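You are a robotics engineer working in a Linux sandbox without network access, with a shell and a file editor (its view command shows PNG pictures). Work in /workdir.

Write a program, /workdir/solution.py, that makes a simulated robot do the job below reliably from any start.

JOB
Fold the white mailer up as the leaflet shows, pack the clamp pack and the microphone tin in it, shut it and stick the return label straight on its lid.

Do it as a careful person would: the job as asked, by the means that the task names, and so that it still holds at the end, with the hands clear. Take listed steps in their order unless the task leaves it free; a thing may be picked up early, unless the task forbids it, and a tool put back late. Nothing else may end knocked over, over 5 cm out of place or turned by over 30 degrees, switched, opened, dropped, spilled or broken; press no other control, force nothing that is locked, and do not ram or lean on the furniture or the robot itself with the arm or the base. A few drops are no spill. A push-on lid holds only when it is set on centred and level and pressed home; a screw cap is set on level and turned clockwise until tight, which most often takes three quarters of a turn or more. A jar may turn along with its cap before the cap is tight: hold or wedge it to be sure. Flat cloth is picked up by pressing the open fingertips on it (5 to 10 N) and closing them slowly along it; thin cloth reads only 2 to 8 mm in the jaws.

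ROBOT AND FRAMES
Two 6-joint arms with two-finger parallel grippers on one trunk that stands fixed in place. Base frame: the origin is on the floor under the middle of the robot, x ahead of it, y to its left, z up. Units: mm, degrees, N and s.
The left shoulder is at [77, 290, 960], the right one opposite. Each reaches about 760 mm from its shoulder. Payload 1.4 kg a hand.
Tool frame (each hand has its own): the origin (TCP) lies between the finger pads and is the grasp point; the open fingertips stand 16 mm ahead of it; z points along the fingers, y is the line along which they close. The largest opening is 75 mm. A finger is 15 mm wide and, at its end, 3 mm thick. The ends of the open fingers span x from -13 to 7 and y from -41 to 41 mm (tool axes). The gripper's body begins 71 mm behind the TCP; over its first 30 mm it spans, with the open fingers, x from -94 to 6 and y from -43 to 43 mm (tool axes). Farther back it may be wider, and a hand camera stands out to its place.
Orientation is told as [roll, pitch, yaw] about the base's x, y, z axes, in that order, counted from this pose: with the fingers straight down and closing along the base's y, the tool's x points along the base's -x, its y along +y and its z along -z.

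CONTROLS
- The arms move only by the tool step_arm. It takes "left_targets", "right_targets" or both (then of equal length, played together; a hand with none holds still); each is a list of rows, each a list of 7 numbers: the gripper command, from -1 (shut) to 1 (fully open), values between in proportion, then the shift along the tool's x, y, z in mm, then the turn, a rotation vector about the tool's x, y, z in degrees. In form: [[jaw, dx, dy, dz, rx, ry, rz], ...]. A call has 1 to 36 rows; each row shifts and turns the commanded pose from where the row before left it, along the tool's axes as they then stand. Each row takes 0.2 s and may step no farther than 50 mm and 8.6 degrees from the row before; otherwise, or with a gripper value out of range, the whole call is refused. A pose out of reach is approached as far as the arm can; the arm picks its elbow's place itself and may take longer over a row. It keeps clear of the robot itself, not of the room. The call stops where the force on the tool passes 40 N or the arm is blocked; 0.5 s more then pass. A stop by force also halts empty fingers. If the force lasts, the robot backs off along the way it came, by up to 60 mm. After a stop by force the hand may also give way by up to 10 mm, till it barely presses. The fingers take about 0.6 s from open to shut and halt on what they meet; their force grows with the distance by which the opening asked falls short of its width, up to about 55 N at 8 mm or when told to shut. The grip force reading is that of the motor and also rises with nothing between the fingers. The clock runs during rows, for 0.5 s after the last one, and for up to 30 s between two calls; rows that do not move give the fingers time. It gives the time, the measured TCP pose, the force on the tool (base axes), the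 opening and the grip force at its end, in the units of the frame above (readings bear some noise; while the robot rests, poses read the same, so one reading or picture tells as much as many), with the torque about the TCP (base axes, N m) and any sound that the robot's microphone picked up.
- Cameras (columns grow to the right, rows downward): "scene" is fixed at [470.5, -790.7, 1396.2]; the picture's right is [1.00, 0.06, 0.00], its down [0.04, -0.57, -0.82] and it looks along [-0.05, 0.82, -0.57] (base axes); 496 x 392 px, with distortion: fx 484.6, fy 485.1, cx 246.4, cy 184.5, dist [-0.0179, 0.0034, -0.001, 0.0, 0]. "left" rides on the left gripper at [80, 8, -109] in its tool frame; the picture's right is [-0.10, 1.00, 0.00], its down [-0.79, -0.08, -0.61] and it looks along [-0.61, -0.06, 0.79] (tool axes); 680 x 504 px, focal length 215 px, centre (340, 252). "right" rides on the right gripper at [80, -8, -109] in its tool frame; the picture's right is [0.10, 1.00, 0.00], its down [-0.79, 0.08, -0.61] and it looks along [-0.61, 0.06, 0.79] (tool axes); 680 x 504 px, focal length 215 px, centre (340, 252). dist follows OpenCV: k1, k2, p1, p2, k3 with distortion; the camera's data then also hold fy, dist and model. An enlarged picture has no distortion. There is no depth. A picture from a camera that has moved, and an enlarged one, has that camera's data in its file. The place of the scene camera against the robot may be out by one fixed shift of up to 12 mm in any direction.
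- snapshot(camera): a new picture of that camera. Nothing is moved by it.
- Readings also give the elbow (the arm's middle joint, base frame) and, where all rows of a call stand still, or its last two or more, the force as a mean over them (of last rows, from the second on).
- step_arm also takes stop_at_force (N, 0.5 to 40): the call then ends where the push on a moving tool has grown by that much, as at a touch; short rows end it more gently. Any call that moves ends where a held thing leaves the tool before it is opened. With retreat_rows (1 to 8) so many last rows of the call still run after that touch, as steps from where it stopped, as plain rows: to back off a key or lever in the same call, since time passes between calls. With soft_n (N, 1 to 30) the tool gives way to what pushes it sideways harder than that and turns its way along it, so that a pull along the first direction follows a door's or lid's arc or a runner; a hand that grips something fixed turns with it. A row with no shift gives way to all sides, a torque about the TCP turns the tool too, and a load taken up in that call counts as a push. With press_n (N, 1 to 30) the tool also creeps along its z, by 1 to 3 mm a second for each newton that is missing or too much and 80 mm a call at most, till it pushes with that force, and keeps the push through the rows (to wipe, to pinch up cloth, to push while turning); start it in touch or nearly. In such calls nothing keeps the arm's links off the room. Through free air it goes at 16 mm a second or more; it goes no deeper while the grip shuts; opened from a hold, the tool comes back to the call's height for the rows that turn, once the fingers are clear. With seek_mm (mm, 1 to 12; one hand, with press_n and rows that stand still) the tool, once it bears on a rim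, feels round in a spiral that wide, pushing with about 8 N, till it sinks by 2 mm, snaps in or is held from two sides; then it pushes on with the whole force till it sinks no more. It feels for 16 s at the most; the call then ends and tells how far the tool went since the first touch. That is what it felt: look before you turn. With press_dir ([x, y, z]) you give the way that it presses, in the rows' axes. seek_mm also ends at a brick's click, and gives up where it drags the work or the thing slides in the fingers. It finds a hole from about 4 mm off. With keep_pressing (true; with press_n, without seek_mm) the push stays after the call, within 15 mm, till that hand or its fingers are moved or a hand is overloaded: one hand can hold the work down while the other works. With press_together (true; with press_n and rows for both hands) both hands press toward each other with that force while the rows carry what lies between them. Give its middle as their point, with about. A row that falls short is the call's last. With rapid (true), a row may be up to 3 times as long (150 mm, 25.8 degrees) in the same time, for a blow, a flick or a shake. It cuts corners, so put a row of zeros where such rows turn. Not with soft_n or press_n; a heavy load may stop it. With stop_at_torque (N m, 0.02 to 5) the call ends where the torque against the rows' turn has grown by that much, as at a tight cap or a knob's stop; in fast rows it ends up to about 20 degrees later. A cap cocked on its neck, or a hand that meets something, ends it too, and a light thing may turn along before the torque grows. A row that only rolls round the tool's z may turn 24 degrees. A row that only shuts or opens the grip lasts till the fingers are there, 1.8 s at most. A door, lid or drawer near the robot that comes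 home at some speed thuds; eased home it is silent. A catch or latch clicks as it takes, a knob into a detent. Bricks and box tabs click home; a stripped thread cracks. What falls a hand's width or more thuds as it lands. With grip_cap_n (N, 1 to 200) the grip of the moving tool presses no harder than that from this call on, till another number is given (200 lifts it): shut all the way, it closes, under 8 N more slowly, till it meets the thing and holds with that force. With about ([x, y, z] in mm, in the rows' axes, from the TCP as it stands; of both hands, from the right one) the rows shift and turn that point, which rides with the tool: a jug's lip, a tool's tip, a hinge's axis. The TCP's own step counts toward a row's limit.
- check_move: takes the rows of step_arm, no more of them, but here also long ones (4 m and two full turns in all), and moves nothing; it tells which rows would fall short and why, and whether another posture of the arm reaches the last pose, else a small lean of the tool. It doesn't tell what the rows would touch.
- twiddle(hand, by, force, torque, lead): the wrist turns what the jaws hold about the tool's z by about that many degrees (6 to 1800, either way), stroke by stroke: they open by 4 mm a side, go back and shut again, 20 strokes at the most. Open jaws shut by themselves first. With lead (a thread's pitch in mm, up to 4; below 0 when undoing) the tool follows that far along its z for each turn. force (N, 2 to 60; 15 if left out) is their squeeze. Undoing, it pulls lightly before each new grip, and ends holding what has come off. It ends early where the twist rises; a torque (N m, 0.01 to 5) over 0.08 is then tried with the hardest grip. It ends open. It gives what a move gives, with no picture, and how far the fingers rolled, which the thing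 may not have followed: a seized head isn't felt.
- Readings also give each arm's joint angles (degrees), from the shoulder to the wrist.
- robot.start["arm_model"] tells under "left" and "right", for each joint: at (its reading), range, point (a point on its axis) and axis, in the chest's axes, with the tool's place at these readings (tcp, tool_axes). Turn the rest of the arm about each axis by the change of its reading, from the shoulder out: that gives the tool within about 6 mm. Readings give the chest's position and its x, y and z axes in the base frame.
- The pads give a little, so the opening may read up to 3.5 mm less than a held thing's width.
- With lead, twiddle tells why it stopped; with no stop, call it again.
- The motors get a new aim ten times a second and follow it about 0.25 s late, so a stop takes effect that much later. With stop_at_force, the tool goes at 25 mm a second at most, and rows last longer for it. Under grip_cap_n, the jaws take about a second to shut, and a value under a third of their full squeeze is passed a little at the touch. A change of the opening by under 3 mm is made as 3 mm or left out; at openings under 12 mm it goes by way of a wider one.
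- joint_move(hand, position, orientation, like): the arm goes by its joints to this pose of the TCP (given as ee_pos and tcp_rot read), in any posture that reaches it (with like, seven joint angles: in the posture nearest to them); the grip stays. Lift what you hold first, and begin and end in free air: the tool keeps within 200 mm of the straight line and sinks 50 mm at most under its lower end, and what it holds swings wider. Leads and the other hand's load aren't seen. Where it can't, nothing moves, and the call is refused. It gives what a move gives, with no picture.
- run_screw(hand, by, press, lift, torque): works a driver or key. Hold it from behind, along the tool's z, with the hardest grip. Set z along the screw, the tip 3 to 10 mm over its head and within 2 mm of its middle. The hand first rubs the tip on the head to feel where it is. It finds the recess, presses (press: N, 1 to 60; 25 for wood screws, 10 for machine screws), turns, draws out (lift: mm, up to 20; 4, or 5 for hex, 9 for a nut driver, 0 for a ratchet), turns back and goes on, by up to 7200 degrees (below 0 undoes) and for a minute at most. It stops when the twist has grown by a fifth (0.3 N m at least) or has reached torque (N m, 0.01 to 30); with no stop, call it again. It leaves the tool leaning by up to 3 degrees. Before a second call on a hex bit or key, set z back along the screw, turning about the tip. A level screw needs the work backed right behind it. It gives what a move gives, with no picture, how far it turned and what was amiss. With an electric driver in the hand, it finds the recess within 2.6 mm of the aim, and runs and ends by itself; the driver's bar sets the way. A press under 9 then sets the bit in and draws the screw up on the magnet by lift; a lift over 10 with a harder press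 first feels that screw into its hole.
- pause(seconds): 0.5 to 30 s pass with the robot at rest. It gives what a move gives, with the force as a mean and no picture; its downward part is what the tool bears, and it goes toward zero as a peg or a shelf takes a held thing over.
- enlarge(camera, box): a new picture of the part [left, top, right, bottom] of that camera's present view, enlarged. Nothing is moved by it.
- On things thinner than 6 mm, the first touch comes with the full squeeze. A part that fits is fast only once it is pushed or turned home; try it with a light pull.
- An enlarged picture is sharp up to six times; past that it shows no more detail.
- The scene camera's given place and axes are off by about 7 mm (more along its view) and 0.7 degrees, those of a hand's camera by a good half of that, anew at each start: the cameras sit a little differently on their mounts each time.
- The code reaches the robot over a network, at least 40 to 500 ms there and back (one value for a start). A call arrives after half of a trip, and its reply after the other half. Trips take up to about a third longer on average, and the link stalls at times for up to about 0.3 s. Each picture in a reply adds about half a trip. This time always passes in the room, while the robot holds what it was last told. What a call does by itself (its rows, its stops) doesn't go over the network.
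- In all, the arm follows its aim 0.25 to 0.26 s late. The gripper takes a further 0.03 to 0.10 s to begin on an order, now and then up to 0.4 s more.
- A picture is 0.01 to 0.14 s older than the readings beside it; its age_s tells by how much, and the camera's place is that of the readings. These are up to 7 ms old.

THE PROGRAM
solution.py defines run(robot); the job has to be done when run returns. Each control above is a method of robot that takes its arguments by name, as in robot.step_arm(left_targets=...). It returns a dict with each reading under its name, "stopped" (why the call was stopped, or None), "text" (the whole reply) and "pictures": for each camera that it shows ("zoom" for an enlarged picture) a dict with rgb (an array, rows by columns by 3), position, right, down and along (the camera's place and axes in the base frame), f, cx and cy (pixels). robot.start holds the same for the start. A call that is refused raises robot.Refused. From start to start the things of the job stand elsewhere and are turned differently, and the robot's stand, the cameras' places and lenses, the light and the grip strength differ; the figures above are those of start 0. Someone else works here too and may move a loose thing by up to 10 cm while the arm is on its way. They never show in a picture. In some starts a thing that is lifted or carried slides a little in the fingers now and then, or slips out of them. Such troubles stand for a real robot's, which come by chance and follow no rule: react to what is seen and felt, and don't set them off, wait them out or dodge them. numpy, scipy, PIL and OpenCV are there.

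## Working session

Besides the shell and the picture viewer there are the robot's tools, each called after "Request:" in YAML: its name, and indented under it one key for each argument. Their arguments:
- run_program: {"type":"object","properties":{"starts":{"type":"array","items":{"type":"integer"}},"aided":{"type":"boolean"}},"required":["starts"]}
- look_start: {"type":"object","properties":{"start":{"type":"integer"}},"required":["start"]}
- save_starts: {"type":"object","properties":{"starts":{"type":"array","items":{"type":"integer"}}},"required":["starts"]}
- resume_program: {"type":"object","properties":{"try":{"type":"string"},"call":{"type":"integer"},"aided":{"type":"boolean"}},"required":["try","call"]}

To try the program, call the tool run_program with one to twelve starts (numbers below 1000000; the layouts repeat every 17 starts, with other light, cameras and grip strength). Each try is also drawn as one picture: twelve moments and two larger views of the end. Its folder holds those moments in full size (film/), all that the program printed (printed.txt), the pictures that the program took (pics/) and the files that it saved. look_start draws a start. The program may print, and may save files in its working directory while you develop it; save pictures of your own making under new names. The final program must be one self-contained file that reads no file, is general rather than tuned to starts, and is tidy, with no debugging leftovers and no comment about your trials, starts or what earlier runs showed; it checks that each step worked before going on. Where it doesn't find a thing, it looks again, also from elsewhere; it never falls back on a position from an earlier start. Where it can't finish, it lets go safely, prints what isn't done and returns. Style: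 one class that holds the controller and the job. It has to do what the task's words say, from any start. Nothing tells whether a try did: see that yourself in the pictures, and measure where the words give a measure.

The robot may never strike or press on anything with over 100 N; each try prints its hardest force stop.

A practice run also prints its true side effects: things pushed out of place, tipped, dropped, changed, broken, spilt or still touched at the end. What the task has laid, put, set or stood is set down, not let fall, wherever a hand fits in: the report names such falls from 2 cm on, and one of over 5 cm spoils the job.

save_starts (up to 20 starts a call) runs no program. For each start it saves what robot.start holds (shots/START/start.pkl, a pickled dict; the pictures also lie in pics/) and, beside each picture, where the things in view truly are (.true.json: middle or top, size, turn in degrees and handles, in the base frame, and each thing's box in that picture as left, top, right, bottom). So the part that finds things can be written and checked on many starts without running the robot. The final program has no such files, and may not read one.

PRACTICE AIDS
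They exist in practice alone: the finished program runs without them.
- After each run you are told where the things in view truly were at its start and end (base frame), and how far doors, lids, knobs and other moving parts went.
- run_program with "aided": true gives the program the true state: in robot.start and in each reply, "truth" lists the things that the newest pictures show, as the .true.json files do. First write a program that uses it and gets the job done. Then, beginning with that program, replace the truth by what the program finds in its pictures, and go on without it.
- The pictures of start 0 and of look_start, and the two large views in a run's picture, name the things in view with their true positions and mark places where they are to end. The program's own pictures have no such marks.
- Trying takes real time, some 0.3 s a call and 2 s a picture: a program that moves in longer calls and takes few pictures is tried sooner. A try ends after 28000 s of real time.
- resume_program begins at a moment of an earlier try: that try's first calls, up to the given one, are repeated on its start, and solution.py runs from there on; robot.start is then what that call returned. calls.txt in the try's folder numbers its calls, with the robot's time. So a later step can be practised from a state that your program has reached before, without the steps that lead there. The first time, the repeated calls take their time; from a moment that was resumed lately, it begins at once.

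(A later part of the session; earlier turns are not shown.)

```bash
cd /workdir && cat dev/fold.py && cat dev/devtools.py && cat dev/e36.py && cat mk.py dry.py show.py out.sh
```

```text
    # ---------------------------------------------------------------- poses in the mailer's frame

    def pose(self, place, R, force=(0, 0, 0), lever=(0, 0, 0)):
        """A pose of the tips from a place and a force in the mailer's axes; the force acts `lever` away from them."""
        force = self.box_R @ np.array(force, float)
        return self.at(*place), R, np.r_[force, np.cross(self.box_R @ np.array(lever, float) / 1000, force)]

    def turned(self, R, w):
        return self.box_R @ turn(*w) @ self.box_R.T @ R

    def reaches(self, hand, poses):
        return self.track(hand, poses, 40, 8) is not None

    def slanted(self, hand, outward, back, roll=0.0):
        """The hand leans to its own side and toward the front; its camera faces the front, or with roll 90 that side."""
        return self.box_R @ turn(-SIDE[hand] * outward) @ turn(y=-back) @ turn(z=-SIDE[hand] * roll) @ DOWN

    def aside(self, hand, roll=45.0):
        self.go(hand, self.pose((-10, SIDE[hand] * 200, 130), self.slanted(hand, 15, 5, roll)), step=40)

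    def frame(self, panel, angles):
        """The turn and shift that take a panel of the flat blank to its place at these crease angles."""
        parent, crease, out, _ = PANELS[panel]
        if parent is None:
            return np.eye(3), np.zeros(3)
        R, t = self.frame(parent, angles)
        M, c = turn(*(angles.get(panel, 0) * np.cross(np.r_[out, 0], UP))), np.r_[crease, CARD / 2]
        return R @ M, t + R @ (c - M @ c)

    def outside(self, panel, spot, angles, behind=4.0):
        """Where a fingertip stands that touches the outside of a panel at a spot of the flat blank, and the way it pushes."""
        M, t = self.frame(panel, angles)
        return M @ np.r_[spot, CARD / 2 - behind] + t, M[:, 2]

    def stiffness(self, hand, way):
        """The force per millimetre with which the arm resists a push along this direction."""
        points, axes = self.chain(hand, self.joints(hand))[2:]
        levers = np.cross(axes, (self.tip(hand)[0] - points) / 1000) @ way
        return 1e-3 / (levers ** 2 / STIFFNESS).sum()

    def sweep(self, hand, path, stops, force, most=10.0):
        """Push a panel through these angles, the harder the more the fingertip lags; path(angle) is place, way, orientation."""
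        for a, b in zip(stops, stops[1:] + stops[-1:] * 2):
            steps = [path(angle) for angle in np.linspace(a, b, int(abs(b - a) / 12) + 2)[1:]]
            self.go(hand, *[self.pose(place, R, force * way) for place, way, R in steps], step=15, rest=1)
            way = self.box_R @ steps[-1][1]
            lag = (self.goal[hand][0] - self.tip(hand)[0]) @ way
            if b == stops[-1]: self.say('sweep %.0f %.1fN lag %.0f' % (b, force, lag), hand)
            assert all(np.linalg.norm(self.goal[h][0] - self.tip(h)[0]) < 22 for h in HANDS if h != hand), self.say('pushed', *HANDS)
            if b == stops[-1] and lag < 3:
                break
            force = np.clip(force + 0.9 * lag * self.stiffness(hand, way), 0, most)
        return force

    def hold(self, hand, u, v, R, force=18.0, jaw=0.0):
        """Press the mailer to the table with shut fingertips."""
        down = self.touch(hand, *self.pose((u, v, CARD), R, -force * UP))
        self.go(hand, self.pose((u, v, 100), R), down[0], jaw=jaw, rest=1)
        self.settle(hand, *down[0], within=3, tries=1)
        self.go(hand, *down[1:])

    def lift(self, hand, height=100.0):
        p, R = self.tip(hand)[0], self.goal[hand][1]
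        self.go(hand, (p, R), (np.r_[p[:2], TABLE + height], R))

    # ---------------------------------------------------------------- the flat blank

    def steer(self, target):
        """Slide the flat blank to a place and square to the robot, caged between two fingertips in opposite corners."""
        yaw, start = turn_of(self.box_R)[2], self.box_p
        n = int(max(np.linalg.norm(target - start) / 10, abs(yaw) / 4)) + 2
        slant = 1 if yaw > 0 else -1
        above, paths, ends = {}, {}, {}
        for h in HANDS:
            flip = SIDE[h] * np.array([slant, 1, 0])
            places = [self.at(*(flip * c)) for c in ((72, 150, 0), (70, 140, 0), (68, 132, 0), (62, 131, 0))]
            places += [start + s * (target - start) + turn(z=yaw * (1 - s)) @ (flip * [56, 130, 0]) for s in np.linspace(0, 1, n)]
            for lean in (5, 12, 20, 28, 36, 44):
                poses = [(p + [0, 0, 1], self.stance(h, p, lean), np.r_[3 * unit(p - last + [0, 0, -1e-3])[:2], -5])
                         for p, last in zip(places, places[:1] + places)]
                above[h] = [(poses[0][0] + [0, 0, z], poses[0][1]) for z in (60, 14)]
                if self.reaches(h, above[h] + poses + [(poses[-1][0] + [0, 0, 70], poses[-1][1])]):
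                    break
            paths[h], ends[h] = self.touch(h, *poses[0])[1:] + poses[1:], poses[-1]
        self.move(**above, jaw=dict.fromkeys(HANDS, 0), rest=1)
        for h in HANDS:
            self.settle(h, *above[h][-1], within=2.5)
        self.move(**paths, rest=1)
        self.say('steered', *HANDS)
        self.move(**{h: [(self.tip(h)[0] + [0, 0, z], self.goal[h][1]) for z in (0, 12, 70)] for h in HANDS}, rest=1)
        self.box_p, self.box_R = target, np.eye(3)

    def prise(self, hand, edge, out, camera, tilt=42.0, land=(7.0, 0.0)):
        """Raise a panel that lies on the table: one finger bears on the card past the crease, the other lifts the edge."""
        edge, out, camera = np.r_[edge, 0.0], np.r_[out, 0.0], np.r_[camera, 0.0]
        axis = np.cross(out, UP)

        def on_toe(R, place, angle, force):
            lever = turn(*(angle * axis)) @ (out * OPEN / 2)
            return self.pose(place - lever, self.turned(R, angle * axis), force, lever)

        def on_heel(R, angle, width, press, share=0.9):
            lever = turn(*(angle * axis)) @ (-out * width / 2)
            return self.pose(edge - width * out + CARD * UP - lever, self.turned(R, angle * axis), -press * UP, share * lever)

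        start = edge + land[0] * out + land[1] * camera
        for lean in (0.03, 0.15, 0.25, 0.35):
            R = self.facing(-lean * camera - UP, camera)
            down = self.touch(hand, *on_toe(R, start, -8, -4 * UP))
            down += [on_toe(R, edge - 2 * out, a, -f * UP - out) for a, f in ((-8, 4), (-3, 6))]
            if self.reaches(hand, down + [on_heel(R, -2.3, OPEN, 20, 0.2), on_heel(R, tilt + 1, OPEN, 20), on_heel(R, tilt + 1, 60, 0)]):
                break
        self.go(hand, on_toe(R, start + 60 * UP, -8, 0 * UP), down[0], jaw=OPEN, rest=1, grip_cap_n=200)
        self.settle(hand, *down[0], within=1.5, tries=2)
        press = min(30, 98 * self.stiffness(hand, UP))
        self.go(hand, *down[1:], on_heel(R, -2.3, OPEN, press, 0.2), step=5)
        self.go(hand, jaw=0, rest=2, grip_cap_n=0.43 * press)
        width = self.state[hand + '_grip_width']
        self.say('pinch %.2f %.0fN %.0fN' % (lean, press, self.state[hand + '_grasp_force']), hand)
        self.go(hand, *[on_heel(R, a, width, press) for a in np.r_[4, np.linspace(11, tilt, 5)]], swing=8.3)
        self.say('tilt %.0fN' % self.state[hand + '_grasp_force'], hand)
        held = self.state[hand + '_grip_width'] > 50
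        self.go(hand, on_heel(R, tilt, OPEN, 10), jaw=OPEN, grip_cap_n=200, rest=1)
        p, tilted = on_heel(R, tilt, OPEN, 0)[:2]
        self.go(hand, (p, tilted), (p + 60 * UP, R))
        return held

    # ---------------------------------------------------------------- walls and ears

    def raise_front(self):
        self.aside('right')
        self.hold('left', 22, 35, self.slanted('left', 33, 0, 90), 26)
        R = self.slanted('right', 35, 8, 85)

        def wall(angle):
            edge, way = self.outside('front', (-109, -40), {'front': angle}, 2)
            face = self.outside('front', (-51.4 - 43, -40), {'front': angle})[0]
            return (edge - [0, 0, 16], unit(way + [0.4, 0, 0]), R) if angle < 75 else (face, way, R)

        self.go('right', self.pose((-122, -42, 60), R), self.pose((-120, -42, 14), R), jaw=0, rest=1)
        self.go('right', self.pose((-114, -42, 5), R), self.pose(wall(22)[0], R, (1.5, 0, 0)), step=5)
        force = self.sweep('right', wall, [22, 50, 90, 115, 138], 4)
        for force in np.arange(force + 3, 28, 3.5):
            u, _, z = self.local(self.tip('right')[0])
            place, way, _ = wall(max(135, np.degrees(np.arctan2(z - 1.5, -51.4 - u)) + 9))
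            self.go('right', self.pose(place, R, force * way), rest=2)
            self.say('flat %d' % force, 'right')
        self.go('right', self.pose(place, R, force * way), rest=12)
        self.say('flat', 'right')
        self.go('right', *[self.pose(wall(a)[0], R) for a in np.linspace(145, 76, 6)], step=20)
        self.lift('right')
        self.lift('left')
        self.say('rest', 'right')

    def tilted(self, hand, place, R, press, back, tilt):
        """The pose of a hand that holds the mailer and has rolled it about the lower edge on that hand's side."""
        place = place + back * unit(UP - self.box_R.T @ R[:, 2])
        edge, roll = np.array([0, SIDE[hand] * 90.0, 0]), (-SIDE[hand] * tilt, 0, 0)
        return self.pose(edge + turn(*roll) @ (place - edge), self.turned(R, roll), -press * UP)

    def by_front(self, hand, angle, press=0.0, back=0.0, tilt=0.0):
        """The pose of a hand that holds the front wall at this angle."""
        R = self.turned(self.slanted(hand, 24, 0, 90), (0, angle - 90, 0))
        place = self.outside('front', (-80, SIDE[hand] * 48), {'front': angle}, 0)[0]
        return self.tilted(hand, place, R, press, back, tilt)

    def by_ear(self, hand, angle, press=0.0, back=0.0, tilt=0.0, ear=88.0):
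        """The pose of a hand that holds the back wall at this angle by its ear."""
        R = self.turned(self.slanted(hand, 90 - ear, self.lean[hand]), (0, -angle, 0))
        panel = hand + ' back ear'
        place = self.outside(panel, (81, SIDE[hand] * 104), {'back': angle, panel: ear}, 0)[0]
        return self.tilted(hand, place, R, press, back, tilt)

    def by_side(self, hand, angle=90.0, press=0.0, back=0.0, tilt=0.0):
        """The pose of a hand that holds the double wall on its side."""
        R = self.slanted(hand, 0, 48)
        return self.tilted(hand, np.array([2, SIDE[hand] * 80, 33]), R, press, back, tilt)

    def grip(self, hand, by, angle, jaw=40.0):
        self.go(hand, by(hand, angle, back=80), by(hand, angle, back=45), jaw=jaw, rest=1)
        self.settle(hand, *by(hand, angle, back=45)[:2], within=3, tries=1)
        self.go(hand, by(hand, angle), step=15, rest=1)
        self.go(hand, jaw=0, rest=2)
        self.say('gripped', hand); assert self.state[hand + '_grip_width'] > 1

    def release(self, hand, by, angle, jaw=30.0):
        self.go(hand, by(hand, angle), jaw=jaw, rest=2)
        self.go(hand, by(hand, angle, back=45), by(hand, angle, back=80))

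    def fold_ear(self, hand, end, top=180):
        side, panel = SIDE[hand], '%s %s ear' % (hand, end)
        start = self.angle.get(panel, 0)
        stances = {'front': ([12, 25, 36, 36, 32], [18, 14, 8, -5, -18], [95, 85, 35, 0, 0]),
                   'back': ([42, 42, 42, 36, 25], [3, 3, 3, 6, 10], [0, 0, 0, 0, 0])}[end]

        def ear(angle, behind=5.0):
            R = self.slanted(hand, *[np.interp(angle, [-40, 0, 60, 110, 160], a) for a in stances])
            return *self.outside(panel, (80 if end == 'back' else -73, side * 116), {**self.angle, panel: angle}, behind), R

        p, _, R = ear(start, 16)
        away = -self.box_R.T @ R[:, 2]
        self.go(hand, self.pose(p + 75 * away + [0, 0, 30], R), self.pose(p + 60 * away, R), self.pose(p, R), jaw=0)
        self.sweep(hand, ear, [start] + [a for a in (10, 60, 120, 160) if a > start + 25] + [top], 1.5, 4)
        p, way, R = ear(top)
        away = -self.box_R.T @ R[:, 2]
        self.go(hand, self.pose(p, R), self.pose(p - 12 * way, R), self.pose(p - 15 * way + 75 * away, R))
        self.say('rest', hand)

    def crease_ear(self, hand, holder):
        """Bend a back ear up, which the holder offers by tilting the mailer."""
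        def astride(lean, v, z, jaw):
            return *self.pose((80, SIDE[hand] * v, z), self.slanted(hand, lean, 10)), jaw

        self.lean[hand] = 10.0
        self.go(holder, self.by_front(holder, 90, 1, tilt=18), rest=1)
        self.go(hand, astride(45, 160, 130, OPEN), astride(50, 150, 60, OPEN), rest=1)
        self.go(hand, astride(50, 96, 54, OPEN), step=12)
        self.go(hand, astride(45, 98, 56, 0), step=1, rest=3)
        self.say('pinched', hand)
        self.move(**{holder: [self.by_front(holder, 90, 3)], hand: [self.by_ear(hand, 0, ear=70)]}, step=10, swing=4, rest=1)
        self.go(hand, self.by_ear(hand, 0, 1, ear=102), rest=1)
        self.say('bent', hand)
        self.go(hand, self.by_ear(hand, 0, ear=75), self.by_ear(hand, 0, ear=55))
        self.go(hand, self.by_ear(hand, 0, ear=55), jaw=30, rest=1)
        self.go(hand, self.by_ear(hand, 0, back=70, ear=55))
        self.say('rest', hand)

    def lift_back(self, hand):
        """Raise the back wall by an ear; the wrist needs two grips for it."""
        self.lean[hand] = -8.0
        self.grip(hand, self.by_ear, 0, 36)
        self.go(hand, *[self.by_ear(hand, a, 3, ear=90) for a in np.linspace(0, 60, 8)], rest=1)
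        self.say('lifted', hand)
        self.go(hand, *[self.by_ear(hand, a, ear=90) for a in np.linspace(52, 27, 4)])
        self.go(hand, jaw=30, rest=2)
        self.lean[hand] = -38.0
        self.go(hand, self.by_ear(hand, 27), rest=1)
        self.go(hand, jaw=0, rest=2)
        self.say('gripped', hand)
        self.go(hand, *[self.by_ear(hand, a, 3) for a in np.linspace(27, 85, 8)], rest=1)
        self.say('swung', hand)

    def roll_side(self, hand, holder, by, tilt):
        side = SIDE[hand]

        def fingers(v, z, lean, jaw, force=(0, 0), finger=1, u=-9):
            """One fingertip (1: the inner, -1: the outer) stands at v and z."""
            place = np.array([u, side * v, z]) + finger * (turn(-side * lean) @ [0, side, 0]) * jaw / 2
            return *self.pose(place, self.slanted(hand, lean, np.interp(v, [105, 170], [30, 15])), (0, side * force[0], force[1])), jaw

        def flap(outer, top, lean, jaw, force):
            p, way = self.outside(hand + ' inner', (0, side * 186), {hand + ' outer': outer, hand + ' top': top}, 3)
            return fingers(side * p[1], p[2], lean, jaw, force * way[1:] * [side, 1], u=-16)

        def astride(top, inner, reach, low, force):
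            """The outer fingertip leans on the outer wall, `low` above the table; the other bears on the inner wall."""
            angles = {hand + ' outer': 90, hand + ' top': top, hand + ' inner': inner}
            p = self.outside(hand + ' inner', (0, side * (147.1 + reach)), angles, 1.5)[0]
            across, up = 85 - side * p[1], p[2] - low
            return fingers(85, low, np.degrees(np.arctan2(up, across)), np.hypot(across, up), force, -1)

        end = 295 * np.array([np.cos(np.radians(tilt - 2)), np.sin(np.radians(tilt - 2))]) - [90, 0]
        self.go(holder, by(holder, 85, 4, tilt=tilt), rest=1); self.say('tilted', holder)
        under = [fingers(end[0] + v, end[1] + z, 50, 0, u=-16) for v, z in ((34, 40), (22, -26), (-18, -34))]
        self.go(hand, *under, step=20)
        self.say('under', hand)
        self.move(**{holder: [by(holder, 85, 7)], hand: [fingers(*((175, 28) if tilt < 15 else (140, 56)), 50, 0, (-0.5, 0.5), u=-16)]},
                  step=8, swing=4, rest=1)
        self.say('down', hand)
        self.go(hand, fingers(132, 62, 50, 0, (-1, 1), u=-16), fingers(104, 90, 52, 0, (-1, 1), u=-16), flap(88, 20, 55, 10, 1.5), step=15)
        self.go(holder, by(holder, 92, 7))
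        self.say('a', hand); self.sync()
        self.go(hand, flap(90, 35, 58, 60, 2.5), astride(35, 18, 38, 34, (-4, -2)), step=10, rest=1)
        self.say('b', hand)
        self.go(hand, astride(60, 25, 28, 37, (-3, -4)), astride(85, 20, 18, 40, (-2, -6)), swing=3, rest=2, through=True)
        self.say('d', hand)
        self.go(hand, astride(90, 40, 30, 33, (-2, -3)), fingers(88, 25, -8, 33, (-1, -1), -1), swing=4, rest=1, through=True)
        self.say('f', hand)
        self.go(hand, fingers(88, 24, -8, 24, (-1, 0), -1), fingers(88, 24, -7, 14, (-1, 0), -1), fingers(86, 24, -2, 10, (0, 0), -1),
                swing=1, rest=2, through=True)
        self.say('i', hand)
        self.go(hand, fingers(85, 24, 3, 10, (0, -8), -1), swing=3, rest=2, through=True)
        self.say('j', hand)
        self.go(hand, self.by_side(hand), jaw=30, rest=2)
        self.say('open', hand)

import pickle, base64
np.set_printoptions(precision=1, suppress=True, linewidth=200)
SHORT={'front wall':'F','back wall':'B','lid':'lid','tuck flap':'flap','left front ear':'LFe','right front ear':'RFe','left back ear':'LBe','right back ear':'RBe','left outer wall':'Lo','right outer wall':'Ro','left wall top':'Lt','right wall top':'Rt','left inner wall':'Li','right inner wall':'Ri','left lid wing':'Lw','right lid wing':'Rw'}
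HIST=[]; SNAP={}
class Dev(MailerJob):
    def __init__(s, robot):
        s.log=[]; s.ncall=0; s.tag=''
        class W:
            def __getattr__(w, n):
                a=getattr(robot,n)
                if n in ('start','Refused'): return a
                def f(**k):
                    s.ncall+=1; r=a(**k)
                    if 'truth' in r: s.truth=r['truth']
                    for line in r['text'].split('\n'):
                        if any(x in line for x in ('sound','heard','click','stopped','reach','thud')): print('   !',s.ncall,line[:200])
                    return r
                return f
        st=dict(robot.start)
        if 'arm_model' not in st or 'left' not in st.get('pictures',{}) or st['time']>0:
            s.robot=W(); s.state=st; s.truth=st.get('truth'); return
        super().__init__(W()); s.truth=st.get('truth')
    def on_look(s, camera, picture, reply):
        s.log.append(dict(tag=s.tag,call=s.ncall,cam=camera,pic=picture,truth=reply.get('truth'),box=(s.box_p,s.box_R),tips={h:s.tip(h) for h in HANDS},jaw={h:s.state[h+'_grip_width'] for h in HANDS},q={h:s.joints(h) for h in HANDS},ang=dict(getattr(s,'angle',{}))))
    def move(s,*a,**k):
        ok=k.pop('ok',False); r=super().move(*a,**k)
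        s.snap()
        HIST.append(dict(call=s.ncall,r=r,cmd=dict(s.command),goal=dict(s.goal),state={k:v for k,v in s.state.items() if k not in ('pictures','truth')}))
        if r and not ok and not (k.get('stop_at_force') or k.get('stop_at_torque')): s.quiet=0; s.say('ABORT',*HANDS); raise RuntimeError(r)
        return r
    def T(s): return {t['name'].replace('white mailer ',''):t for t in s.truth or []}
    def ang(s):
        T=s.T(); o=' '.join(f"{v}={T[k]['now']:.0f}" for k,v in SHORT.items() if k in T and abs(T[k]['now'])>0.6)
        if 'white mailer' in T: c,y,t=s.true_box(); c=s.local(c); o+=f" |box {c[0]:.0f},{c[1]:.0f},{c[2]:.0f} y{(y-turn_of(s.box_R)[2]+90)%180-90:.0f} t{t}"
        return o
    def say(s, tag, *hands):
        o=f'{s.ncall:3d} {tag}'
        for h in hands:
            f=lambda a,d=0:','.join(f'{x:.{d}f}' for x in a); t=s.local(s.tip(h)[0])
            o+=f" {h[0].upper()}({f(t,1)}) d({f(s.local(s.goal[h][0])-t)}) r({f(s.box_R.T@turn_of(s.goal[h][1]@s.tip(h)[1].T))}) F({f(s.box_R.T@s.force(h))}) w{s.state[h+'_grip_width']:.0f}"
        if not getattr(s,'quiet',0): print(o, s.ang())
        else: s.last=o+' '+s.ang()
        s.snap()
    def zoom(s, P, half, tag='', cam='scene'):
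        c=dict(s.scene0) if cam=='scene' else dict(f=215.,cx=340.,cy=252.,size=(504,680))
        if cam!='scene': c['p'],c['R']=s.camera(cam)
        u,v=s.project(c,P); z=(P-c['p'])@c['R'][:,2]; H,W=c['size']
        hw=min(half*c['f']/z,W/2-1); hh=hw*H/W
        u=np.clip(u,hw,W-hw); v=np.clip(v,hh,H-hh); s.tag=tag
        return s.look(cam,[u-hw,v-hh,u+hw,v+hh])
    def box_from_truth(s):
        m=s.T()['white mailer']; s.box_p=np.array(m['centre'][:2]+[740.]); s.box_R=turn(z=m['yaw']+90)
        if not hasattr(s,'scene0'):
            c=dict(s.state['pictures']['scene']); c['p'],c['R']=s.given_camera(c); c['size']=c.pop('rgb').shape[:2]; s.scene0=c
    def target(s):
        L=[(432,-7),(376,15),(449,70),(450,-71),(419,-56),(481,-60),(460,-26),(364,58),(306,10),(403,-72),(249,96),(311,-13),(379,10),(373,-50),(469,3),(321,-58),(272,2)]
        G=[(375,-15),(375,5),(375,50),(375,-15),(375,-20),(375,-10),(375,-50),(364,0),(345,-35),(375,-20),(345,-20),(345,-5),(375,0),(373,-15),(375,-15),(345,-35),(345,10)]
        k=np.linalg.norm(np.array(L)-s.box_p[:2],axis=1).argmin(); return A(*G[k],740)
    def P(s,pos,R,F=(0,0,0),off=(0,0,0)):
        F=s.box_R@np.array(F,float); return s.at(*pos),R,np.r_[F,np.cross(s.box_R@np.array(off,float)/1000,F)]
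    def rot(s,R,u=0,v=0,z=0): return s.box_R@turn(u,v,z)@s.box_R.T@R
    def true_box(s):
        m=s.T()['white mailer']; g=getattr(s,'gauge',(-1.,A(-1.2-0.2,-5+6.9,0))); c=turn(z=g[0])@np.array(m['centre'])+g[1]
        return c,m['yaw']+90+g[0],m['tilt']
    def set_gauge(s):
        m=s.T()['white mailer']; d=(turn_of(s.box_R)[2]-m['yaw']-90+90)%180-90; s.gauge=(d,np.r_[(s.box_p-turn(z=d)@np.array(m['centre']))[:2],0])
    def sync(s):
        if 'white mailer' not in s.T(): return
        c,yaw,_=s.true_box(); y=turn_of(s.box_R)[2]; s.box_R=turn(z=y+(yaw-y+90)%180-90); s.box_p=np.r_[c[:2],740.]
    def sync_angles(s):
        if not hasattr(s,'angle'): s.angle={}
        for k,v in s.T().items():
            if 'now' in v: s.angle[k.replace(' wall top',' top').replace(' wall','').replace('tuck ','').replace('lid wing','wing')]=v['now']
    def snap(s):
        d={k:v for k,v in s.__dict__.items() if k not in ('robot','log','state','truth')}
        d['state']={k:v for k,v in s.state.items() if k not in ('pictures','truth','arm_model')}
        SNAP[s.ncall]=pickle.dumps(d)
    def mark(s, name):
        d={k:v for k,v in s.__dict__.items() if k not in ('robot','log','state','truth')}
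        d['state']={k:v for k,v in s.state.items() if k not in ('pictures','truth')}
        pickle.dump(d,open(f'mark_{name}.pkl','wb')); print('MARK',name,'call',s.ncall)
    def restore(s):
        s.__dict__.update(pickle.loads(base64.b64decode(MARK))); s.log=[]
        if not hasattr(s,'goal'): s.goal={h:s.full(s.tip(h)) for h in HANDS}
def run(robot):
    s=Dev(robot)
    try:
        if MARK: s.restore()
        experiment(s)
    except Exception as e:
        import traceback; print('ERR',e,[f'{f.name}:{f.lineno}' for f in traceback.extract_tb(e.__traceback__)][1:])
    finally:
        pickle.dump(s.log,open('log.pkl','wb')); pickle.dump(SNAP,open('snap.pkl','wb')); pickle.dump((HIST,s.arm),open('hist.pkl','wb'))
def sd(a): return np.sin(np.radians(a))
def cd(a): return np.cos(np.radians(a))
A=lambda *a: np.array(a,float)
def experiment(s):
    s.angle={'front':95,'left front ear':-43,'right front ear':-43}; s.lean={}
    L,R=HANDS; s.quiet=1
    s.sync(); s.go(R,s.by_front(R,90,1),jaw=30,rest=2); s.sync(); s.go(R,s.by_front(R,90),rest=1); s.go(R,jaw=0,rest=2)
    for h,o in ((L,R),(R,L)):
        s.box_p,s.box_R=A(378,-8,740),np.eye(3); s.go(o,s.by_front(o,90,1),step=10,rest=1)
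        s.go(o,s.by_front(o,82,6)); s.angle['front']=82
        s.fold_ear(h,'front'); s.angle[h+' front ear']=92; s.aside(h,0); s.angle['front']=90
        s.sync()
        s.quiet=0; s.crease_ear(h,o); s.angle[h+' back ear']=52; s.sync(); s.fold_ear(h,'back'); s.angle[h+' back ear']=92; s.quiet=1
        if h==L: s.aside(h,80); s.release(o,s.by_front,90); s.aside(o,80); s.sync(); s.grip(h,s.by_front,90)
    s.box_p,s.box_R=A(358,-8,740),np.eye(3); s.go(L,s.by_front(L,90,1),step=10,rest=1)
    s.quiet=0; s.sync(); s.lift_back(R); s.angle['back']=90
    s.release(L,s.by_front,90); s.aside(L,0); s.box_p,s.box_R=A(378,-8,740),np.eye(3); s.go(R,s.by_ear(R,85,2),step=10,rest=1); s.sync()
    s.roll_side(L,R,s.by_ear,13); s.angle.update({'left outer':90,'left top':81,'left inner':98}); s.sync()
    s.go(L,s.by_side(L),rest=1); s.go(L,jaw=0,rest=2); s.release(R,s.by_ear,90); s.say('released',L); assert s.T()['left outer wall']['now']>85
    s.box_p,s.box_R=A(380,35,740),np.eye(3); s.go(L,s.by_side(L,90,4),step=10,rest=1); s.aside(R,0); s.sync()
    s.roll_side(R,L,s.by_side,24); s.zoom(s.at(0,0,60),150,'f')
import sys,base64,glob,pickle
# mk.py exp.py [mark.pkl | run:call]
src=open('/workdir/dev/core.py').read()+open('/workdir/dev/fold.py').read()+open('/workdir/dev/devtools.py').read()
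mark=b''
if len(sys.argv)>2:
    a=sys.argv[2]
    if ':' in a:
        r,c=a.split(':'); d=sorted(glob.glob('/workdir/runs/'+r+'*'))[-1]; S=pickle.load(open(d+'/snap.pkl','rb')); mark=S[int(c)]
    else: mark=open(a,'rb').read()
src+=f'\nMARK={base64.b64encode(mark).decode()!r}\n'+open(sys.argv[1]).read()
compile(src,'solution.py','exec'); open('/workdir/solution.py','w').write(src)
# dry.py exp.py [x y yaw] : run an experiment on a perfect fake robot, report clearances per call
import sys,types
exec(open('/workdir/dev/plan.py').read())
src=''.join(open('/workdir/dev/'+f).read() for f in ('core.py','fold.py','devtools.py'))+'\nMARK=""\n'+open(sys.argv[1]).read()
G={}; exec(src,G)
LONG={v:k for k,v in G['SHORT'].items()}
def short(a): return {n:a.get(LONG[n].replace(' wall top',' top').replace(' wall','').replace('tuck ','').replace('lid wing','wing'),0) for n in LONG}
class Dry(G['MailerJob']):
    lim=float(sys.argv[5]) if len(sys.argv)>5 else 14
    def __init__(d):
        d.q={}; d.robot=None; d.ncall=0; d.shots=[]
        super().__init__(Rb); d.state=dict(d.state); d.angle={}; d.box_p=A(*(sys.argv[2:4] or (365,0)),740); d.box_R=turn(z=float(sys.argv[4]) if len(sys.argv)>4 else 0)
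        s.box_p,s.box_R=d.box_p,d.box_R
        for h in HANDS: d.go(h,d.park(h))
    def joints(d,h): return d.q[h] if h in d.q else super().joints(h)
    def tip(d,h): return d.goal[h][:2] if hasattr(d,'goal') else super().tip(h)
    def move(d,left=None,right=None,jaw=None,step=30.,swing=7.,rest=0,**o):
        import traceback; where=' '.join(f'{f.name}' for f in traceback.extract_stack()[1:-1] if f.name not in('go','experiment'))+f':{[f.lineno for f in traceback.extract_stack() if f.name not in ("go","move")][-1]}'
        d.ncall+=1; d.jaw.update(jaw or {}); paths={h:p for h,p in zip(HANDS,(left,right)) if p}; T={h:d.track(h,p,step,swing) for h,p in paths.items()}
        for h in T:
            if T[h] is None: print('UNREACHABLE',h,where,[k for k in range(len(paths[h])) if d.track(h,paths[h][:k+1],step,swing) is None][0]); T[h]=[]
        s.box_p,s.box_R=d.box_p,d.box_R
        if not hasattr(d,'cur'): d.cur={h:(*d.tip(h),75) for h in HANDS}
        w={}
        for k in range(max([len(t) for t in T.values()]+[0])):
            for h in T:
                if T[h]:
                    p,R,j=T[h][min(k,len(T[h])-1)]; d.q[h]=d.solve(h,p,R,d.joints(h))[0]; d.cur[h]=(p+R@TIP,R,j)
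            for h in T:
                o_=[x for x in HANDS if x!=h][0]; P,r,dep=hand_pts(s,h,*d.cur[h],d.joints(h)); f,b,_=hand_sdf(s,o_,*d.cur[o_],d.joints(o_),P)
                for n,v in (('arm',(np.minimum(f,b)-r).min()),('board',(boxd([P[:,0]-165,np.abs(P[:,2]-875)-15,np.abs(P[:,1])-420])-r)[:-16].min()),('joint',d.margin(h,d.joints(h))+6)): w[h[0]+n]=min(w.get(h[0]+n,999),v)
        X=card(short(d.angle)); names=np.concatenate([[n]*len(x) for n,x in X.items()]); Xw=np.concatenate(list(X.values()))
        for h in paths:
            d.goal[h]=d.full(paths[h][-1]); d.jaw[h]=d.cur[h][2]; d.cur[h]=(*d.goal[h][:2],d.jaw[h]); q=d.solve(h,d.goal[h][0]-d.goal[h][1]@TIP,d.goal[h][1],d.joints(h))[0]
            f,b,_=hand_sdf(s,h,*d.cur[h],q,Xw); w[h[0]+'body:'+names[b.argmin()]]=b.min()
            P,r,dep=hand_pts(s,h,*d.cur[h],q); w[h[0]+'table']=(P[dep>30,2]-r[dep>30]).min()-735
        for h in HANDS: d.state[h+'_grip_width']=51
        bad={k:v for k,v in w.items() if v<d.lim}
        if bad: print(d.ncall,where,' '.join(f'{k}={v:.0f}' for k,v in bad.items()))
    def say(d,*a): pass
    def T(d): return {'left outer wall':{'now':90}}
    def sync(d,*a): pass
    def sync_angles(d,*a): pass
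    def zoom(d,*a,**k): d.shots.append(draw([(h,d.local(d.cur[h][0]),*d.cur[h][1:],d.joints(h)) for h in HANDS],short(d.angle),views=((180,10),(-90,0)),size=380,centre=(0,0,90)))
d=Dry(); G['experiment'](d); print('calls',d.ncall)
if d.shots:
    S=d.shots[-6:]; S+=[S[0]*0]*(len(S)%2); cv2.imwrite('/workdir/tmp/a.png',np.vstack([np.hstack(S[k:k+2]) for k in range(0,len(S),2)]))
import sys,glob,pickle,cv2,numpy as np
# show.py [run] [idx list|tag] : montage of logged pictures
d=sorted(glob.glob('/workdir/runs/*'))[-1] if len(sys.argv)<2 or sys.argv[1]=='-' else sorted(glob.glob('/workdir/runs/'+sys.argv[1]+'*'))[-1]
L=pickle.load(open(d+'/log.pkl','rb'))
sel=list(range(len(L)))
if len(sys.argv)>2:
    a=sys.argv[2]
    sel=eval('sel['+a+']') if ':' in a else [int(x) for x in a.split(',')] if a.replace(',','').replace('-','').isdigit() else [i for i in sel if any(L[i]['tag'].startswith(t) for t in a.split(','))]
n=len(sel); cols=int(sys.argv[3]) if len(sys.argv)>3 else (3 if n<=9 else 4 if n<=16 else 5); w=min(600,1600//cols); h=int(w*0.76)
ims=[]
for i in sel:
    im=cv2.resize(L[i]['pic']['rgb'][...,::-1],(w,h),interpolation=cv2.INTER_AREA); im=(255*(im/255.)**0.8).astype(np.uint8)
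    cv2.putText(im,f"{i} c{L[i]['call']} {L[i]['cam'][0]} {L[i]['tag']}",(5,18),0,0.55,(0,255,0),2); ims.append(im)
while len(ims)%cols and n>cols: ims.append(np.zeros_like(ims[0]))
cv2.imwrite('/workdir/tmp/a.jpg',np.vstack([np.hstack(ims[k:k+cols]) for k in range(0,len(ims),cols)])); print(d,len(L))
d=$(ls -d /workdir/runs/* | tail -1); python3 -c "
import sys
t=open('$d/printed.txt').read()
print(t[:-2000] if len(t)>2000 else '')"
```

```bash
cd /workdir && ls runs | tail -5 && ls runs/069* && tail -n 12 runs/069*/calls.txt && cat runs/069*/printed.txt | tail -30 && cat dev/plan.py && cat tmp/load.py && sed -n 92,122p dev/core.py
```

```text
065_start0
066_start0
067_start0
068_start0
069_start0
calls.txt
film
film.png
hist.pkl
log.pkl
printed.txt
snap.pkl
solution.py
127 237.0 s step_arm
128 238.9 s step_arm
129 241.2 s step_arm
130 242.4 s step_arm
131 243.7 s step_arm
132 245.8 s step_arm
133 248.1 s step_arm
134 249.7 s step_arm
135 251.0 s step_arm
136 252.1 s step_arm
137 253.7 s step_arm
138 255.2 s step_arm
 92 pinched L(79.9,90.0,63.1) d(0,8,-7) r(3,-0,0) F(-0,-1,0) w2 F=88 B=2 LFe=95 RFe=-43 LBe=27 Ro=13 Rt=1 |box 0,-7,27 y0 t15
 94 bent L(80.4,73.7,28.8) d(1,1,-4) r(1,-0,-0) F(-4,2,1) w2 F=90 lid=1 LFe=95 RFe=-43 LBe=103 Lo=2 Ro=2 Rt=1 |box -1,-0,4 y0 t2
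 97 rest L(72.2,114.0,79.0) d(2,1,9) r(-0,-1,-0) F(-1,-1,-3) w30 F=90 LFe=95 RFe=-43 LBe=52 Lo=2 Ro=2 Rt=1 Ri=1 Lw=1 |box -1,-0,4 y0 t2
101 sweep 180 0.2N lag 4 L(78.1,46.8,11.0) d(2,-3,-4) r(-0,0,0) F(-3,2,2) w0 F=90 lid=1 LFe=95 RFe=-43 LBe=171 Lo=2 Ro=2 Rt=1 Lw=1 |box 0,0,4 y0 t2
102 sweep 180 1.1N lag 4 L(78.3,47.0,10.0) d(2,-3,-4) r(-0,-0,0) F(-2,2,3) w0 F=90 lid=1 LFe=95 RFe=-43 LBe=172 Lo=2 Ro=2 Rt=1 Lw=1 |box 0,0,4 y0 t2
103 rest L(67.4,72.3,84.3) d(-0,3,4) r(-0,0,-0) F(3,-2,-1) w0 F=90 LFe=95 RFe=-43 LBe=95 Lo=2 Ro=2 Rt=1 Ri=1 Lw=1 |box 0,0,4 y0 t2
126 pinched R(76.3,-92.6,57.8) d(4,-5,-2) r(-2,-1,-0) F(-1,1,-0) w2 F=89 LFe=94 RFe=98 RBe=28 Lo=14 Ro=2 Rt=1 Ri=1 Rw=1 |box 2,5,22 y-1 t14
128 bent R(80.3,-76.9,28.5) d(1,2,-4) r(-0,-0,-0) F(-4,-4,1) w2 F=89 B=1 lid=1 LFe=94 RFe=98 RBe=102 Lo=5 Ro=2 Rt=1 Rw=1 |box 6,-3,2 y0 t1
131 rest R(70.6,-113.0,77.7) d(4,-2,10) r(1,-1,-0) F(0,0,-0) w30 F=89 LFe=94 RFe=98 LBe=94 RBe=51 Lo=5 Ro=2 Rt=1 Ri=1 Rw=1 |box 6,-3,2 y0 t1
135 sweep 180 0.0N lag 4 R(76.9,-45.6,11.0) d(3,2,-4) r(-0,-1,-0) F(-3,-2,2) w0 F=89 LFe=94 RFe=98 RBe=169 Lo=5 Ro=2 Rt=1 Rw=1 |box -0,-1,2 y0 t0
136 sweep 180 1.0N lag 3 R(77.6,-45.3,9.5) d(2,1,-3) r(0,-0,-0) F(-1,-0,2) w0 F=89 LFe=94 RFe=98 RBe=171 Lo=5 Ro=2 Rt=1 Rw=1 |box -0,-1,2 y0 t0
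137 rest R(68.7,-72.9,84.1) d(-2,-2,4) r(0,-0,0) F(4,1,-1) w0 F=89 LFe=94 RFe=98 LBe=94 RBe=94 Lo=5 Ro=2 Rt=1 Rw=1 |box -0,-1,2 y0 t0
ERR a pose is out of reach ['experiment:811', 'lift_back:645', 'grip:594', 'go:225', 'move:726', 'move:198']
# offline design toolkit: exec(open('dev/plan.py').read())
import pickle,numpy as np,cv2
exec(open('/workdir/dev/core.py').read())
np.set_printoptions(precision=1,suppress=True,linewidth=200)
A=lambda *a: np.array(a,float)
def sd(a): return np.sin(np.radians(a))
def cd(a): return np.cos(np.radians(a))
def mirror(poly): return poly+[(u,-v) for u,v in poly[::-1]]
PAN={'base':(None,(0,0),(0,0),mirror([(51.4,83.3),(-51.4,83.3)])),
 'F':('base',(-51.4,0),(-1,0),mirror([(-51.4,80.8),(-109,80.8)])),
 'B':('base',(51.4,0),(1,0),mirror([(108.6,80.8),(51.4,80.8)])),
 'lid':('B',(108.6,0),(1,0),mirror([(208.5,73.1),(108.6,73.1)])),
 'flap':('lid',(208.5,0),(1,0),mirror([(260.3,46),(254,61.2),(239,67.6),(208.5,67.6)]))}
for n,g in (('L',1),('R',-1)):
    f=lambda poly:[(u,g*v) for u,v in poly][::g]
    PAN[n+'Fe']=('F',(0,80*g),(0,g),f([(-55,80),(-55,124),(-59.2,127.7),(-91.3,127.6),(-105.6,102.7),(-107,80)]))
    PAN[n+'Be']=('B',(0,80*g),(0,g),f([(107,80),(105.6,102.7),(91.3,127.6),(59.2,127.7),(55,124),(55,80)]))
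    PAN[n+'o']=('base',(0,83.3*g),(0,g),f([(53.3,83.3),(53.3,140.3),(-53.3,140.3),(-53.3,83.3)]))
    PAN[n+'t']=(n+'o',(0,140.3*g),(0,g),f([(49.1,140.3),(49.1,147.1),(-49.1,147.1),(-49.1,140.3)]))
    PAN[n+'i']=(n+'t',(0,147.1*g),(0,g),f([(49,147.1),(45.9,202.5),(-45.9,202.5),(-49,147.1)]))
    PAN[n+'w']=('lid',(0,71.7*g),(0,g),f([(203,71.7),(185.5,120.4),(154.2,120.4),(130.8,104.6),(116,87.3),(110,71.7)]))
def frames(ang):
    out={}
    for n,(par,piv,o,poly) in PAN.items():
        if par is None: out[n]=(np.eye(3),np.zeros(3)); continue
        M=turn(*(ang.get(n,0)*np.cross(A(*o,0),A(0,0,1)))); c=A(*piv,1.5); R,t=out[par]
        out[n]=(R@M,t+R@(c-M@c))
    return out
def on(ang,n,u,v,z=1.5):
    R,t=frames(ang)[n]; return R@A(u,v,z)+t
PTS={}
for n,(par,piv,o,poly) in PAN.items():
    P=np.array(poly,np.float32); e=[a+(b-a)*k for a,b in zip(P,np.roll(P,-1,0)) for k in np.arange(0,1,4/max(4,np.linalg.norm(b-a)))]
    g=[(u,v) for u in np.arange(P[:,0].min(),P[:,0].max(),6) for v in np.arange(P[:,1].min(),P[:,1].max(),6) if cv2.pointPolygonTest(P,(float(u),float(v)),False)>0]
    X=np.array(e+g); PTS[n]=np.c_[X,np.full(len(X),1.5)]
def seg(X,a,b):
    a=np.array(a,float); d=np.array(b,float)-a; t=np.clip((X-a)@d/(d@d+1e-9),0,1); return np.linalg.norm(X-a-t[:,None]*d,axis=1)
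def boxd(q): q=np.array(q); return np.linalg.norm(np.maximum(q,0),axis=0)+np.minimum(q.max(0),0)
def finger_sdf(X,jaw):
    x,y,d=X[:,0],np.abs(X[:,1])-jaw/2,16-X[:,2]
    return boxd([np.maximum(-d,d-72),np.maximum(x-7,(-4-d*0.98-x)*0.714),np.maximum(-y,(y-2.5-0.24*d)*0.97)])
def caps(s,h,p,R,q):
    W=lambda *x:p+R@(A(*x)-TIP); g=SIDE[h]
    c=[(W(-44,0,-90),W(-44,0,-160),30),(W(-16,0,-122),W(70,8*g,-122),12),(W(80,8*g-10,-114),W(80,8*g+10,-114),20)]
    if q is not None:
        _,_,P,ax=s.chain(h,q); m=W(-44,0,-166)
        c+=[(m,P[3],34),(m,m+(P[4]-m)*1.9,32),(P[3]-ax[3]*20,P[3]+ax[3]*20,36),(P[3],P[2],40),(P[2],P[1],45)]
    return c
def hand_sdf(s,h,p,R,jaw,q,Xw,skip=0):
    X=(Xw-p)@R+TIP; f=finger_sdf(X,jaw)
    b=boxd([np.abs(X[:,0]+44)-50,np.abs(X[:,1])-max(45,jaw/2+24),np.abs(X[:,2]+69)-16])
    for a,e,r in caps(s,h,p,R,q): b=np.minimum(b,seg(Xw,a,e)-r)
    return f,b,X
def hand_pts(s,h,p,R,jaw,q):
    P=[(x,g*(jaw/2+t*(2.5+0.24*d)),16-d) for d in (0,12,25,40,55,70) for x in np.linspace(7,-4-d*0.98,2+d//20) for g in (1,-1) for t in (0,1)]
    w=max(45,jaw/2+24); P+=[(x,y,z) for x in (-94,-69,-44,-19,6) for y in (-w,-w/2,0,w/2,w) for z in (-53,-85)]
    dep=16-np.array(P)[:,2]; P=(np.array(P)-TIP)@R.T+p; r=np.zeros(len(P))
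    for a,e,rr in caps(s,h,p,R,q):
        n=2+int(np.linalg.norm(e-a)/30); P=np.r_[P,np.linspace(a,e,n)]; r=np.r_[r,[rr]*n]; dep=np.r_[dep,[99]*n]
    return P,r,dep
class Rb: start=pickle.load(open('/workdir/shots/0/start.pkl','rb'))
s=MailerJob(Rb); s.box_p=A(365,0,740); s.box_R=np.eye(3)
def ik(h,p,R,q=None):
    if q is None:
        best=None
        for roll in (0,-70,70):
            q0=s.arm[h]['at'].copy(); q0[1]=60;q0[2]=70;q0[3]=30; q0[5]=roll; r=s.solve(h,p-R@TIP,R,q0)
            if best is None or r[1]<best[1]-0.01: best=r
            if best[1]<0.1: break
        return best
    return s.solve(h,p-R@TIP,R,q)
def card(ang,pose=None):
    Fr=frames(ang); X={n:PTS[n]@R.T+t for n,(R,t) in Fr.items()}
    if pose: X={n:x@pose[0].T+pose[1] for n,x in X.items()}
    return {n:x@s.box_R.T+s.box_p for n,x in X.items()}
def check(h,pl,R,jaw,ang,touch=(),other=None,q=None,near=14,pose=None,X=None):
    """pl in box frame; returns dict of clearances"""
    p=s.at(*pl); q,miss=ik(h,p,R,q); o={'miss':miss,'joint':s.margin(h,q) if miss<1 else -miss,'q':q}
    X=X or card(ang,pose); names=np.concatenate([[n]*len(x) for n,x in X.items()]); Xw=np.concatenate(list(X.values()))
    f,b,L=hand_sdf(s,h,p,R,jaw,q,Xw)
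    t=np.isin(names,list(touch)); f=np.where(t,99,f)
    d=np.minimum(f,b)-1.5; k=d.argmin(); o['card']=d[k]; o['who']=names[k]+('f' if f[k]<b[k] else 'b')
    P,r,dep=hand_pts(s,h,p,R,jaw,q); m=dep>near
    o['table']=(P[m,2]-r[m]-743).min()
    o['board']=(boxd([P[:,0]-165,np.abs(P[:,2]-875)-15,np.abs(P[:,1])-420])-r)[:-16].min()
    if other:
        h2,pl2,R2,j2,q2=other; f,b,_=hand_sdf(s,h2,s.at(*pl2),R2,j2,q2,P); o['arm']=(np.minimum(f,b)-r).min()
    return o
def fmt(o): return ' '.join(f'{k}={v:.0f}' if k!='who' else f'({v})' for k,v in o.items() if k not in('q','miss'))
def ori(az,lean,roll):
    """body leans toward azimuth az (box frame, 0=+u back, 90=left, 180=robot); roll 0: camera on top, 180: underneath"""
    return s.box_R@turn(z=az)@turn(y=lean)@turn(z=roll)@DOWN
def draw(items,ang,views=((180,30),(90,0),(180,0),(180,89)),size=380,half=220,centre=(0,0,70),pose=None):
    ims=[]
    for az,el in views:
        e=s.box_R@A(cd(az)*cd(el),sd(az)*cd(el),sd(el)); rt=unit(np.cross(A(0,0,1),e)); up=np.cross(e,rt); c=s.at(*centre); polys=[]
        pr=lambda X:np.c_[size/2+(X-c)@rt*size/2/half,size/2-(X-c)@up*size/2/half]
        for n,(R,t) in frames(ang).items():
            X=np.c_[PAN[n][3],np.full(len(PAN[n][3]),1.5)]@R.T+t
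            if pose: X=X@pose[0].T+pose[1]
            X=X@s.box_R.T+s.box_p; polys.append((X,(190,220,230)))
        for h,pl,R,jaw,q in items:
            p=s.at(*pl); col=(200,120,60) if h=='left' else (60,60,200); W=lambda P:(np.array(P,float)-TIP)@R.T+p
            for g in (1,-1): polys.append((W([(x,g*(jaw/2+t*(2.5+.24*d)),16-d) for d in (0,70) for x in (7,-4-.98*d) for t in (0,1)]),col))
            w=max(45,jaw/2+24); polys.append((W([(x,y,z) for x in (-94,6) for y in (-w,w) for z in (-53,-85)]),col))
            for a,b,r in caps(s,h,p,R,q):
                k=np.array([rt*cd(t)+up*sd(t) for t in range(0,360,30)])*r; polys.append((np.r_[a+k,b+k],col))
        im=np.full((size,size,3),255,np.uint8)
        cv2.polylines(im,[pr(np.array([A(165,y,z) if x else A(100,y,z) for x,y,z in ((1,-400,860),(1,400,860),(1,400,890),(0,400,890),(0,-400,890),(1,-400,890))])).astype(np.int32)],True,(0,150,0))
        for X,col in sorted(polys,key=lambda a:(a[0]@e).mean()):
            H=cv2.convexHull(pr(X).astype(np.int32)); o=im.copy(); cv2.fillConvexPoly(o,H,col); im=cv2.addWeighted(o,.55,im,.45,0); cv2.polylines(im,[H],True,(0,0,0),1,cv2.LINE_AA)
        ims.append(im)
    return np.hstack(ims)
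def opt(fun,lo,hi,n=150,it=250,seed=0):
    rng=np.random.default_rng(seed); lo=A(*lo); hi=A(*hi); X=lo+(hi-lo)*rng.random((n,len(lo))); Y=[fun(x) for x in X]; out=[]
    for k in np.argsort(Y)[::-1][:2]:
        x,y=X[k],Y[k]
        for i in range(it//2):
            z=np.clip(x+(hi-lo)*rng.normal(size=len(lo))*0.12*(1-i/(it//2))**1.5,lo,hi); w=fun(z)
            if w>y: x,y=z,w
        out.append((y,x))
    return sorted(out,key=lambda a:-a[0])
def score(c): return min(c['joint']*1.5,c['card'],c['table']+8,c['board']-10,c.get('arm',99)-15)
def union(states):
    Xs=[card(a) for a in states]; return {n:np.concatenate([X[n] for X in Xs]) for n in Xs[0] if n!='base' and any(a.get(n,0)!=0 or n in('B','lid','flap','F') or n[1:] in('w','Be','Fe') for a in states)}
import pickle,sys,glob
src=''.join(open('/workdir/dev/'+f).read() for f in ('core.py','fold.py','devtools.py'))+'\nMARK=""\n'
exec(src)
def load(run,call=None):
    S=pickle.load(open(sorted(glob.glob('/workdir/runs/'+run+'*'))[-1]+'/snap.pkl','rb')); s=Dev.__new__(Dev); s.__dict__.update(pickle.loads(S[call or max(S)])); s.truth=None; return s
        R, t = np.eye(3), np.zeros(3)
        points, axes = [], []
        for K, a, p, d in zip(arm['cross'], arm['axis'], arm['point'], np.radians(q - arm['at'])):
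            points.append(R @ p + t)
            axes.append(R @ a)
            M = np.eye(3) + np.sin(d) * K + (1 - np.cos(d)) * K @ K
            t = t + R @ (p - M @ p)
            R = R @ M
        return R @ arm['tcp'] + t, R @ arm['tool'], np.array(points), np.array(axes)

    def solve(self, hand, p, R, q):
        """Joint angles near q for a TCP pose, and by how many mm the pose is missed."""
        arm = self.arm[hand]
        for _ in range(60):
            pq, Rq, points, axes = self.chain(hand, q)
            e = np.r_[p - pq, 150 * np.radians(turn_of(R @ Rq.T))]
            miss = np.linalg.norm(e)
            if miss < 0.05:
                break
            J = np.hstack([np.cross(axes, pq - points), 150 * axes]).T
            dq = np.degrees(J.T @ np.linalg.solve(J @ J.T + (20 + miss) * np.eye(6), e))
            new = np.clip(q + dq * min(1, 25 / np.abs(dq).max()), arm['low'], arm['high'])
            if np.abs(new - q).max() < 0.005:
                break
            q = new
        return q, miss

    def margin(self, hand, q):
        return min((q - self.arm[hand]['low']).min(), (self.arm[hand]['high'] - q).min())

    def joints(self, hand):
```

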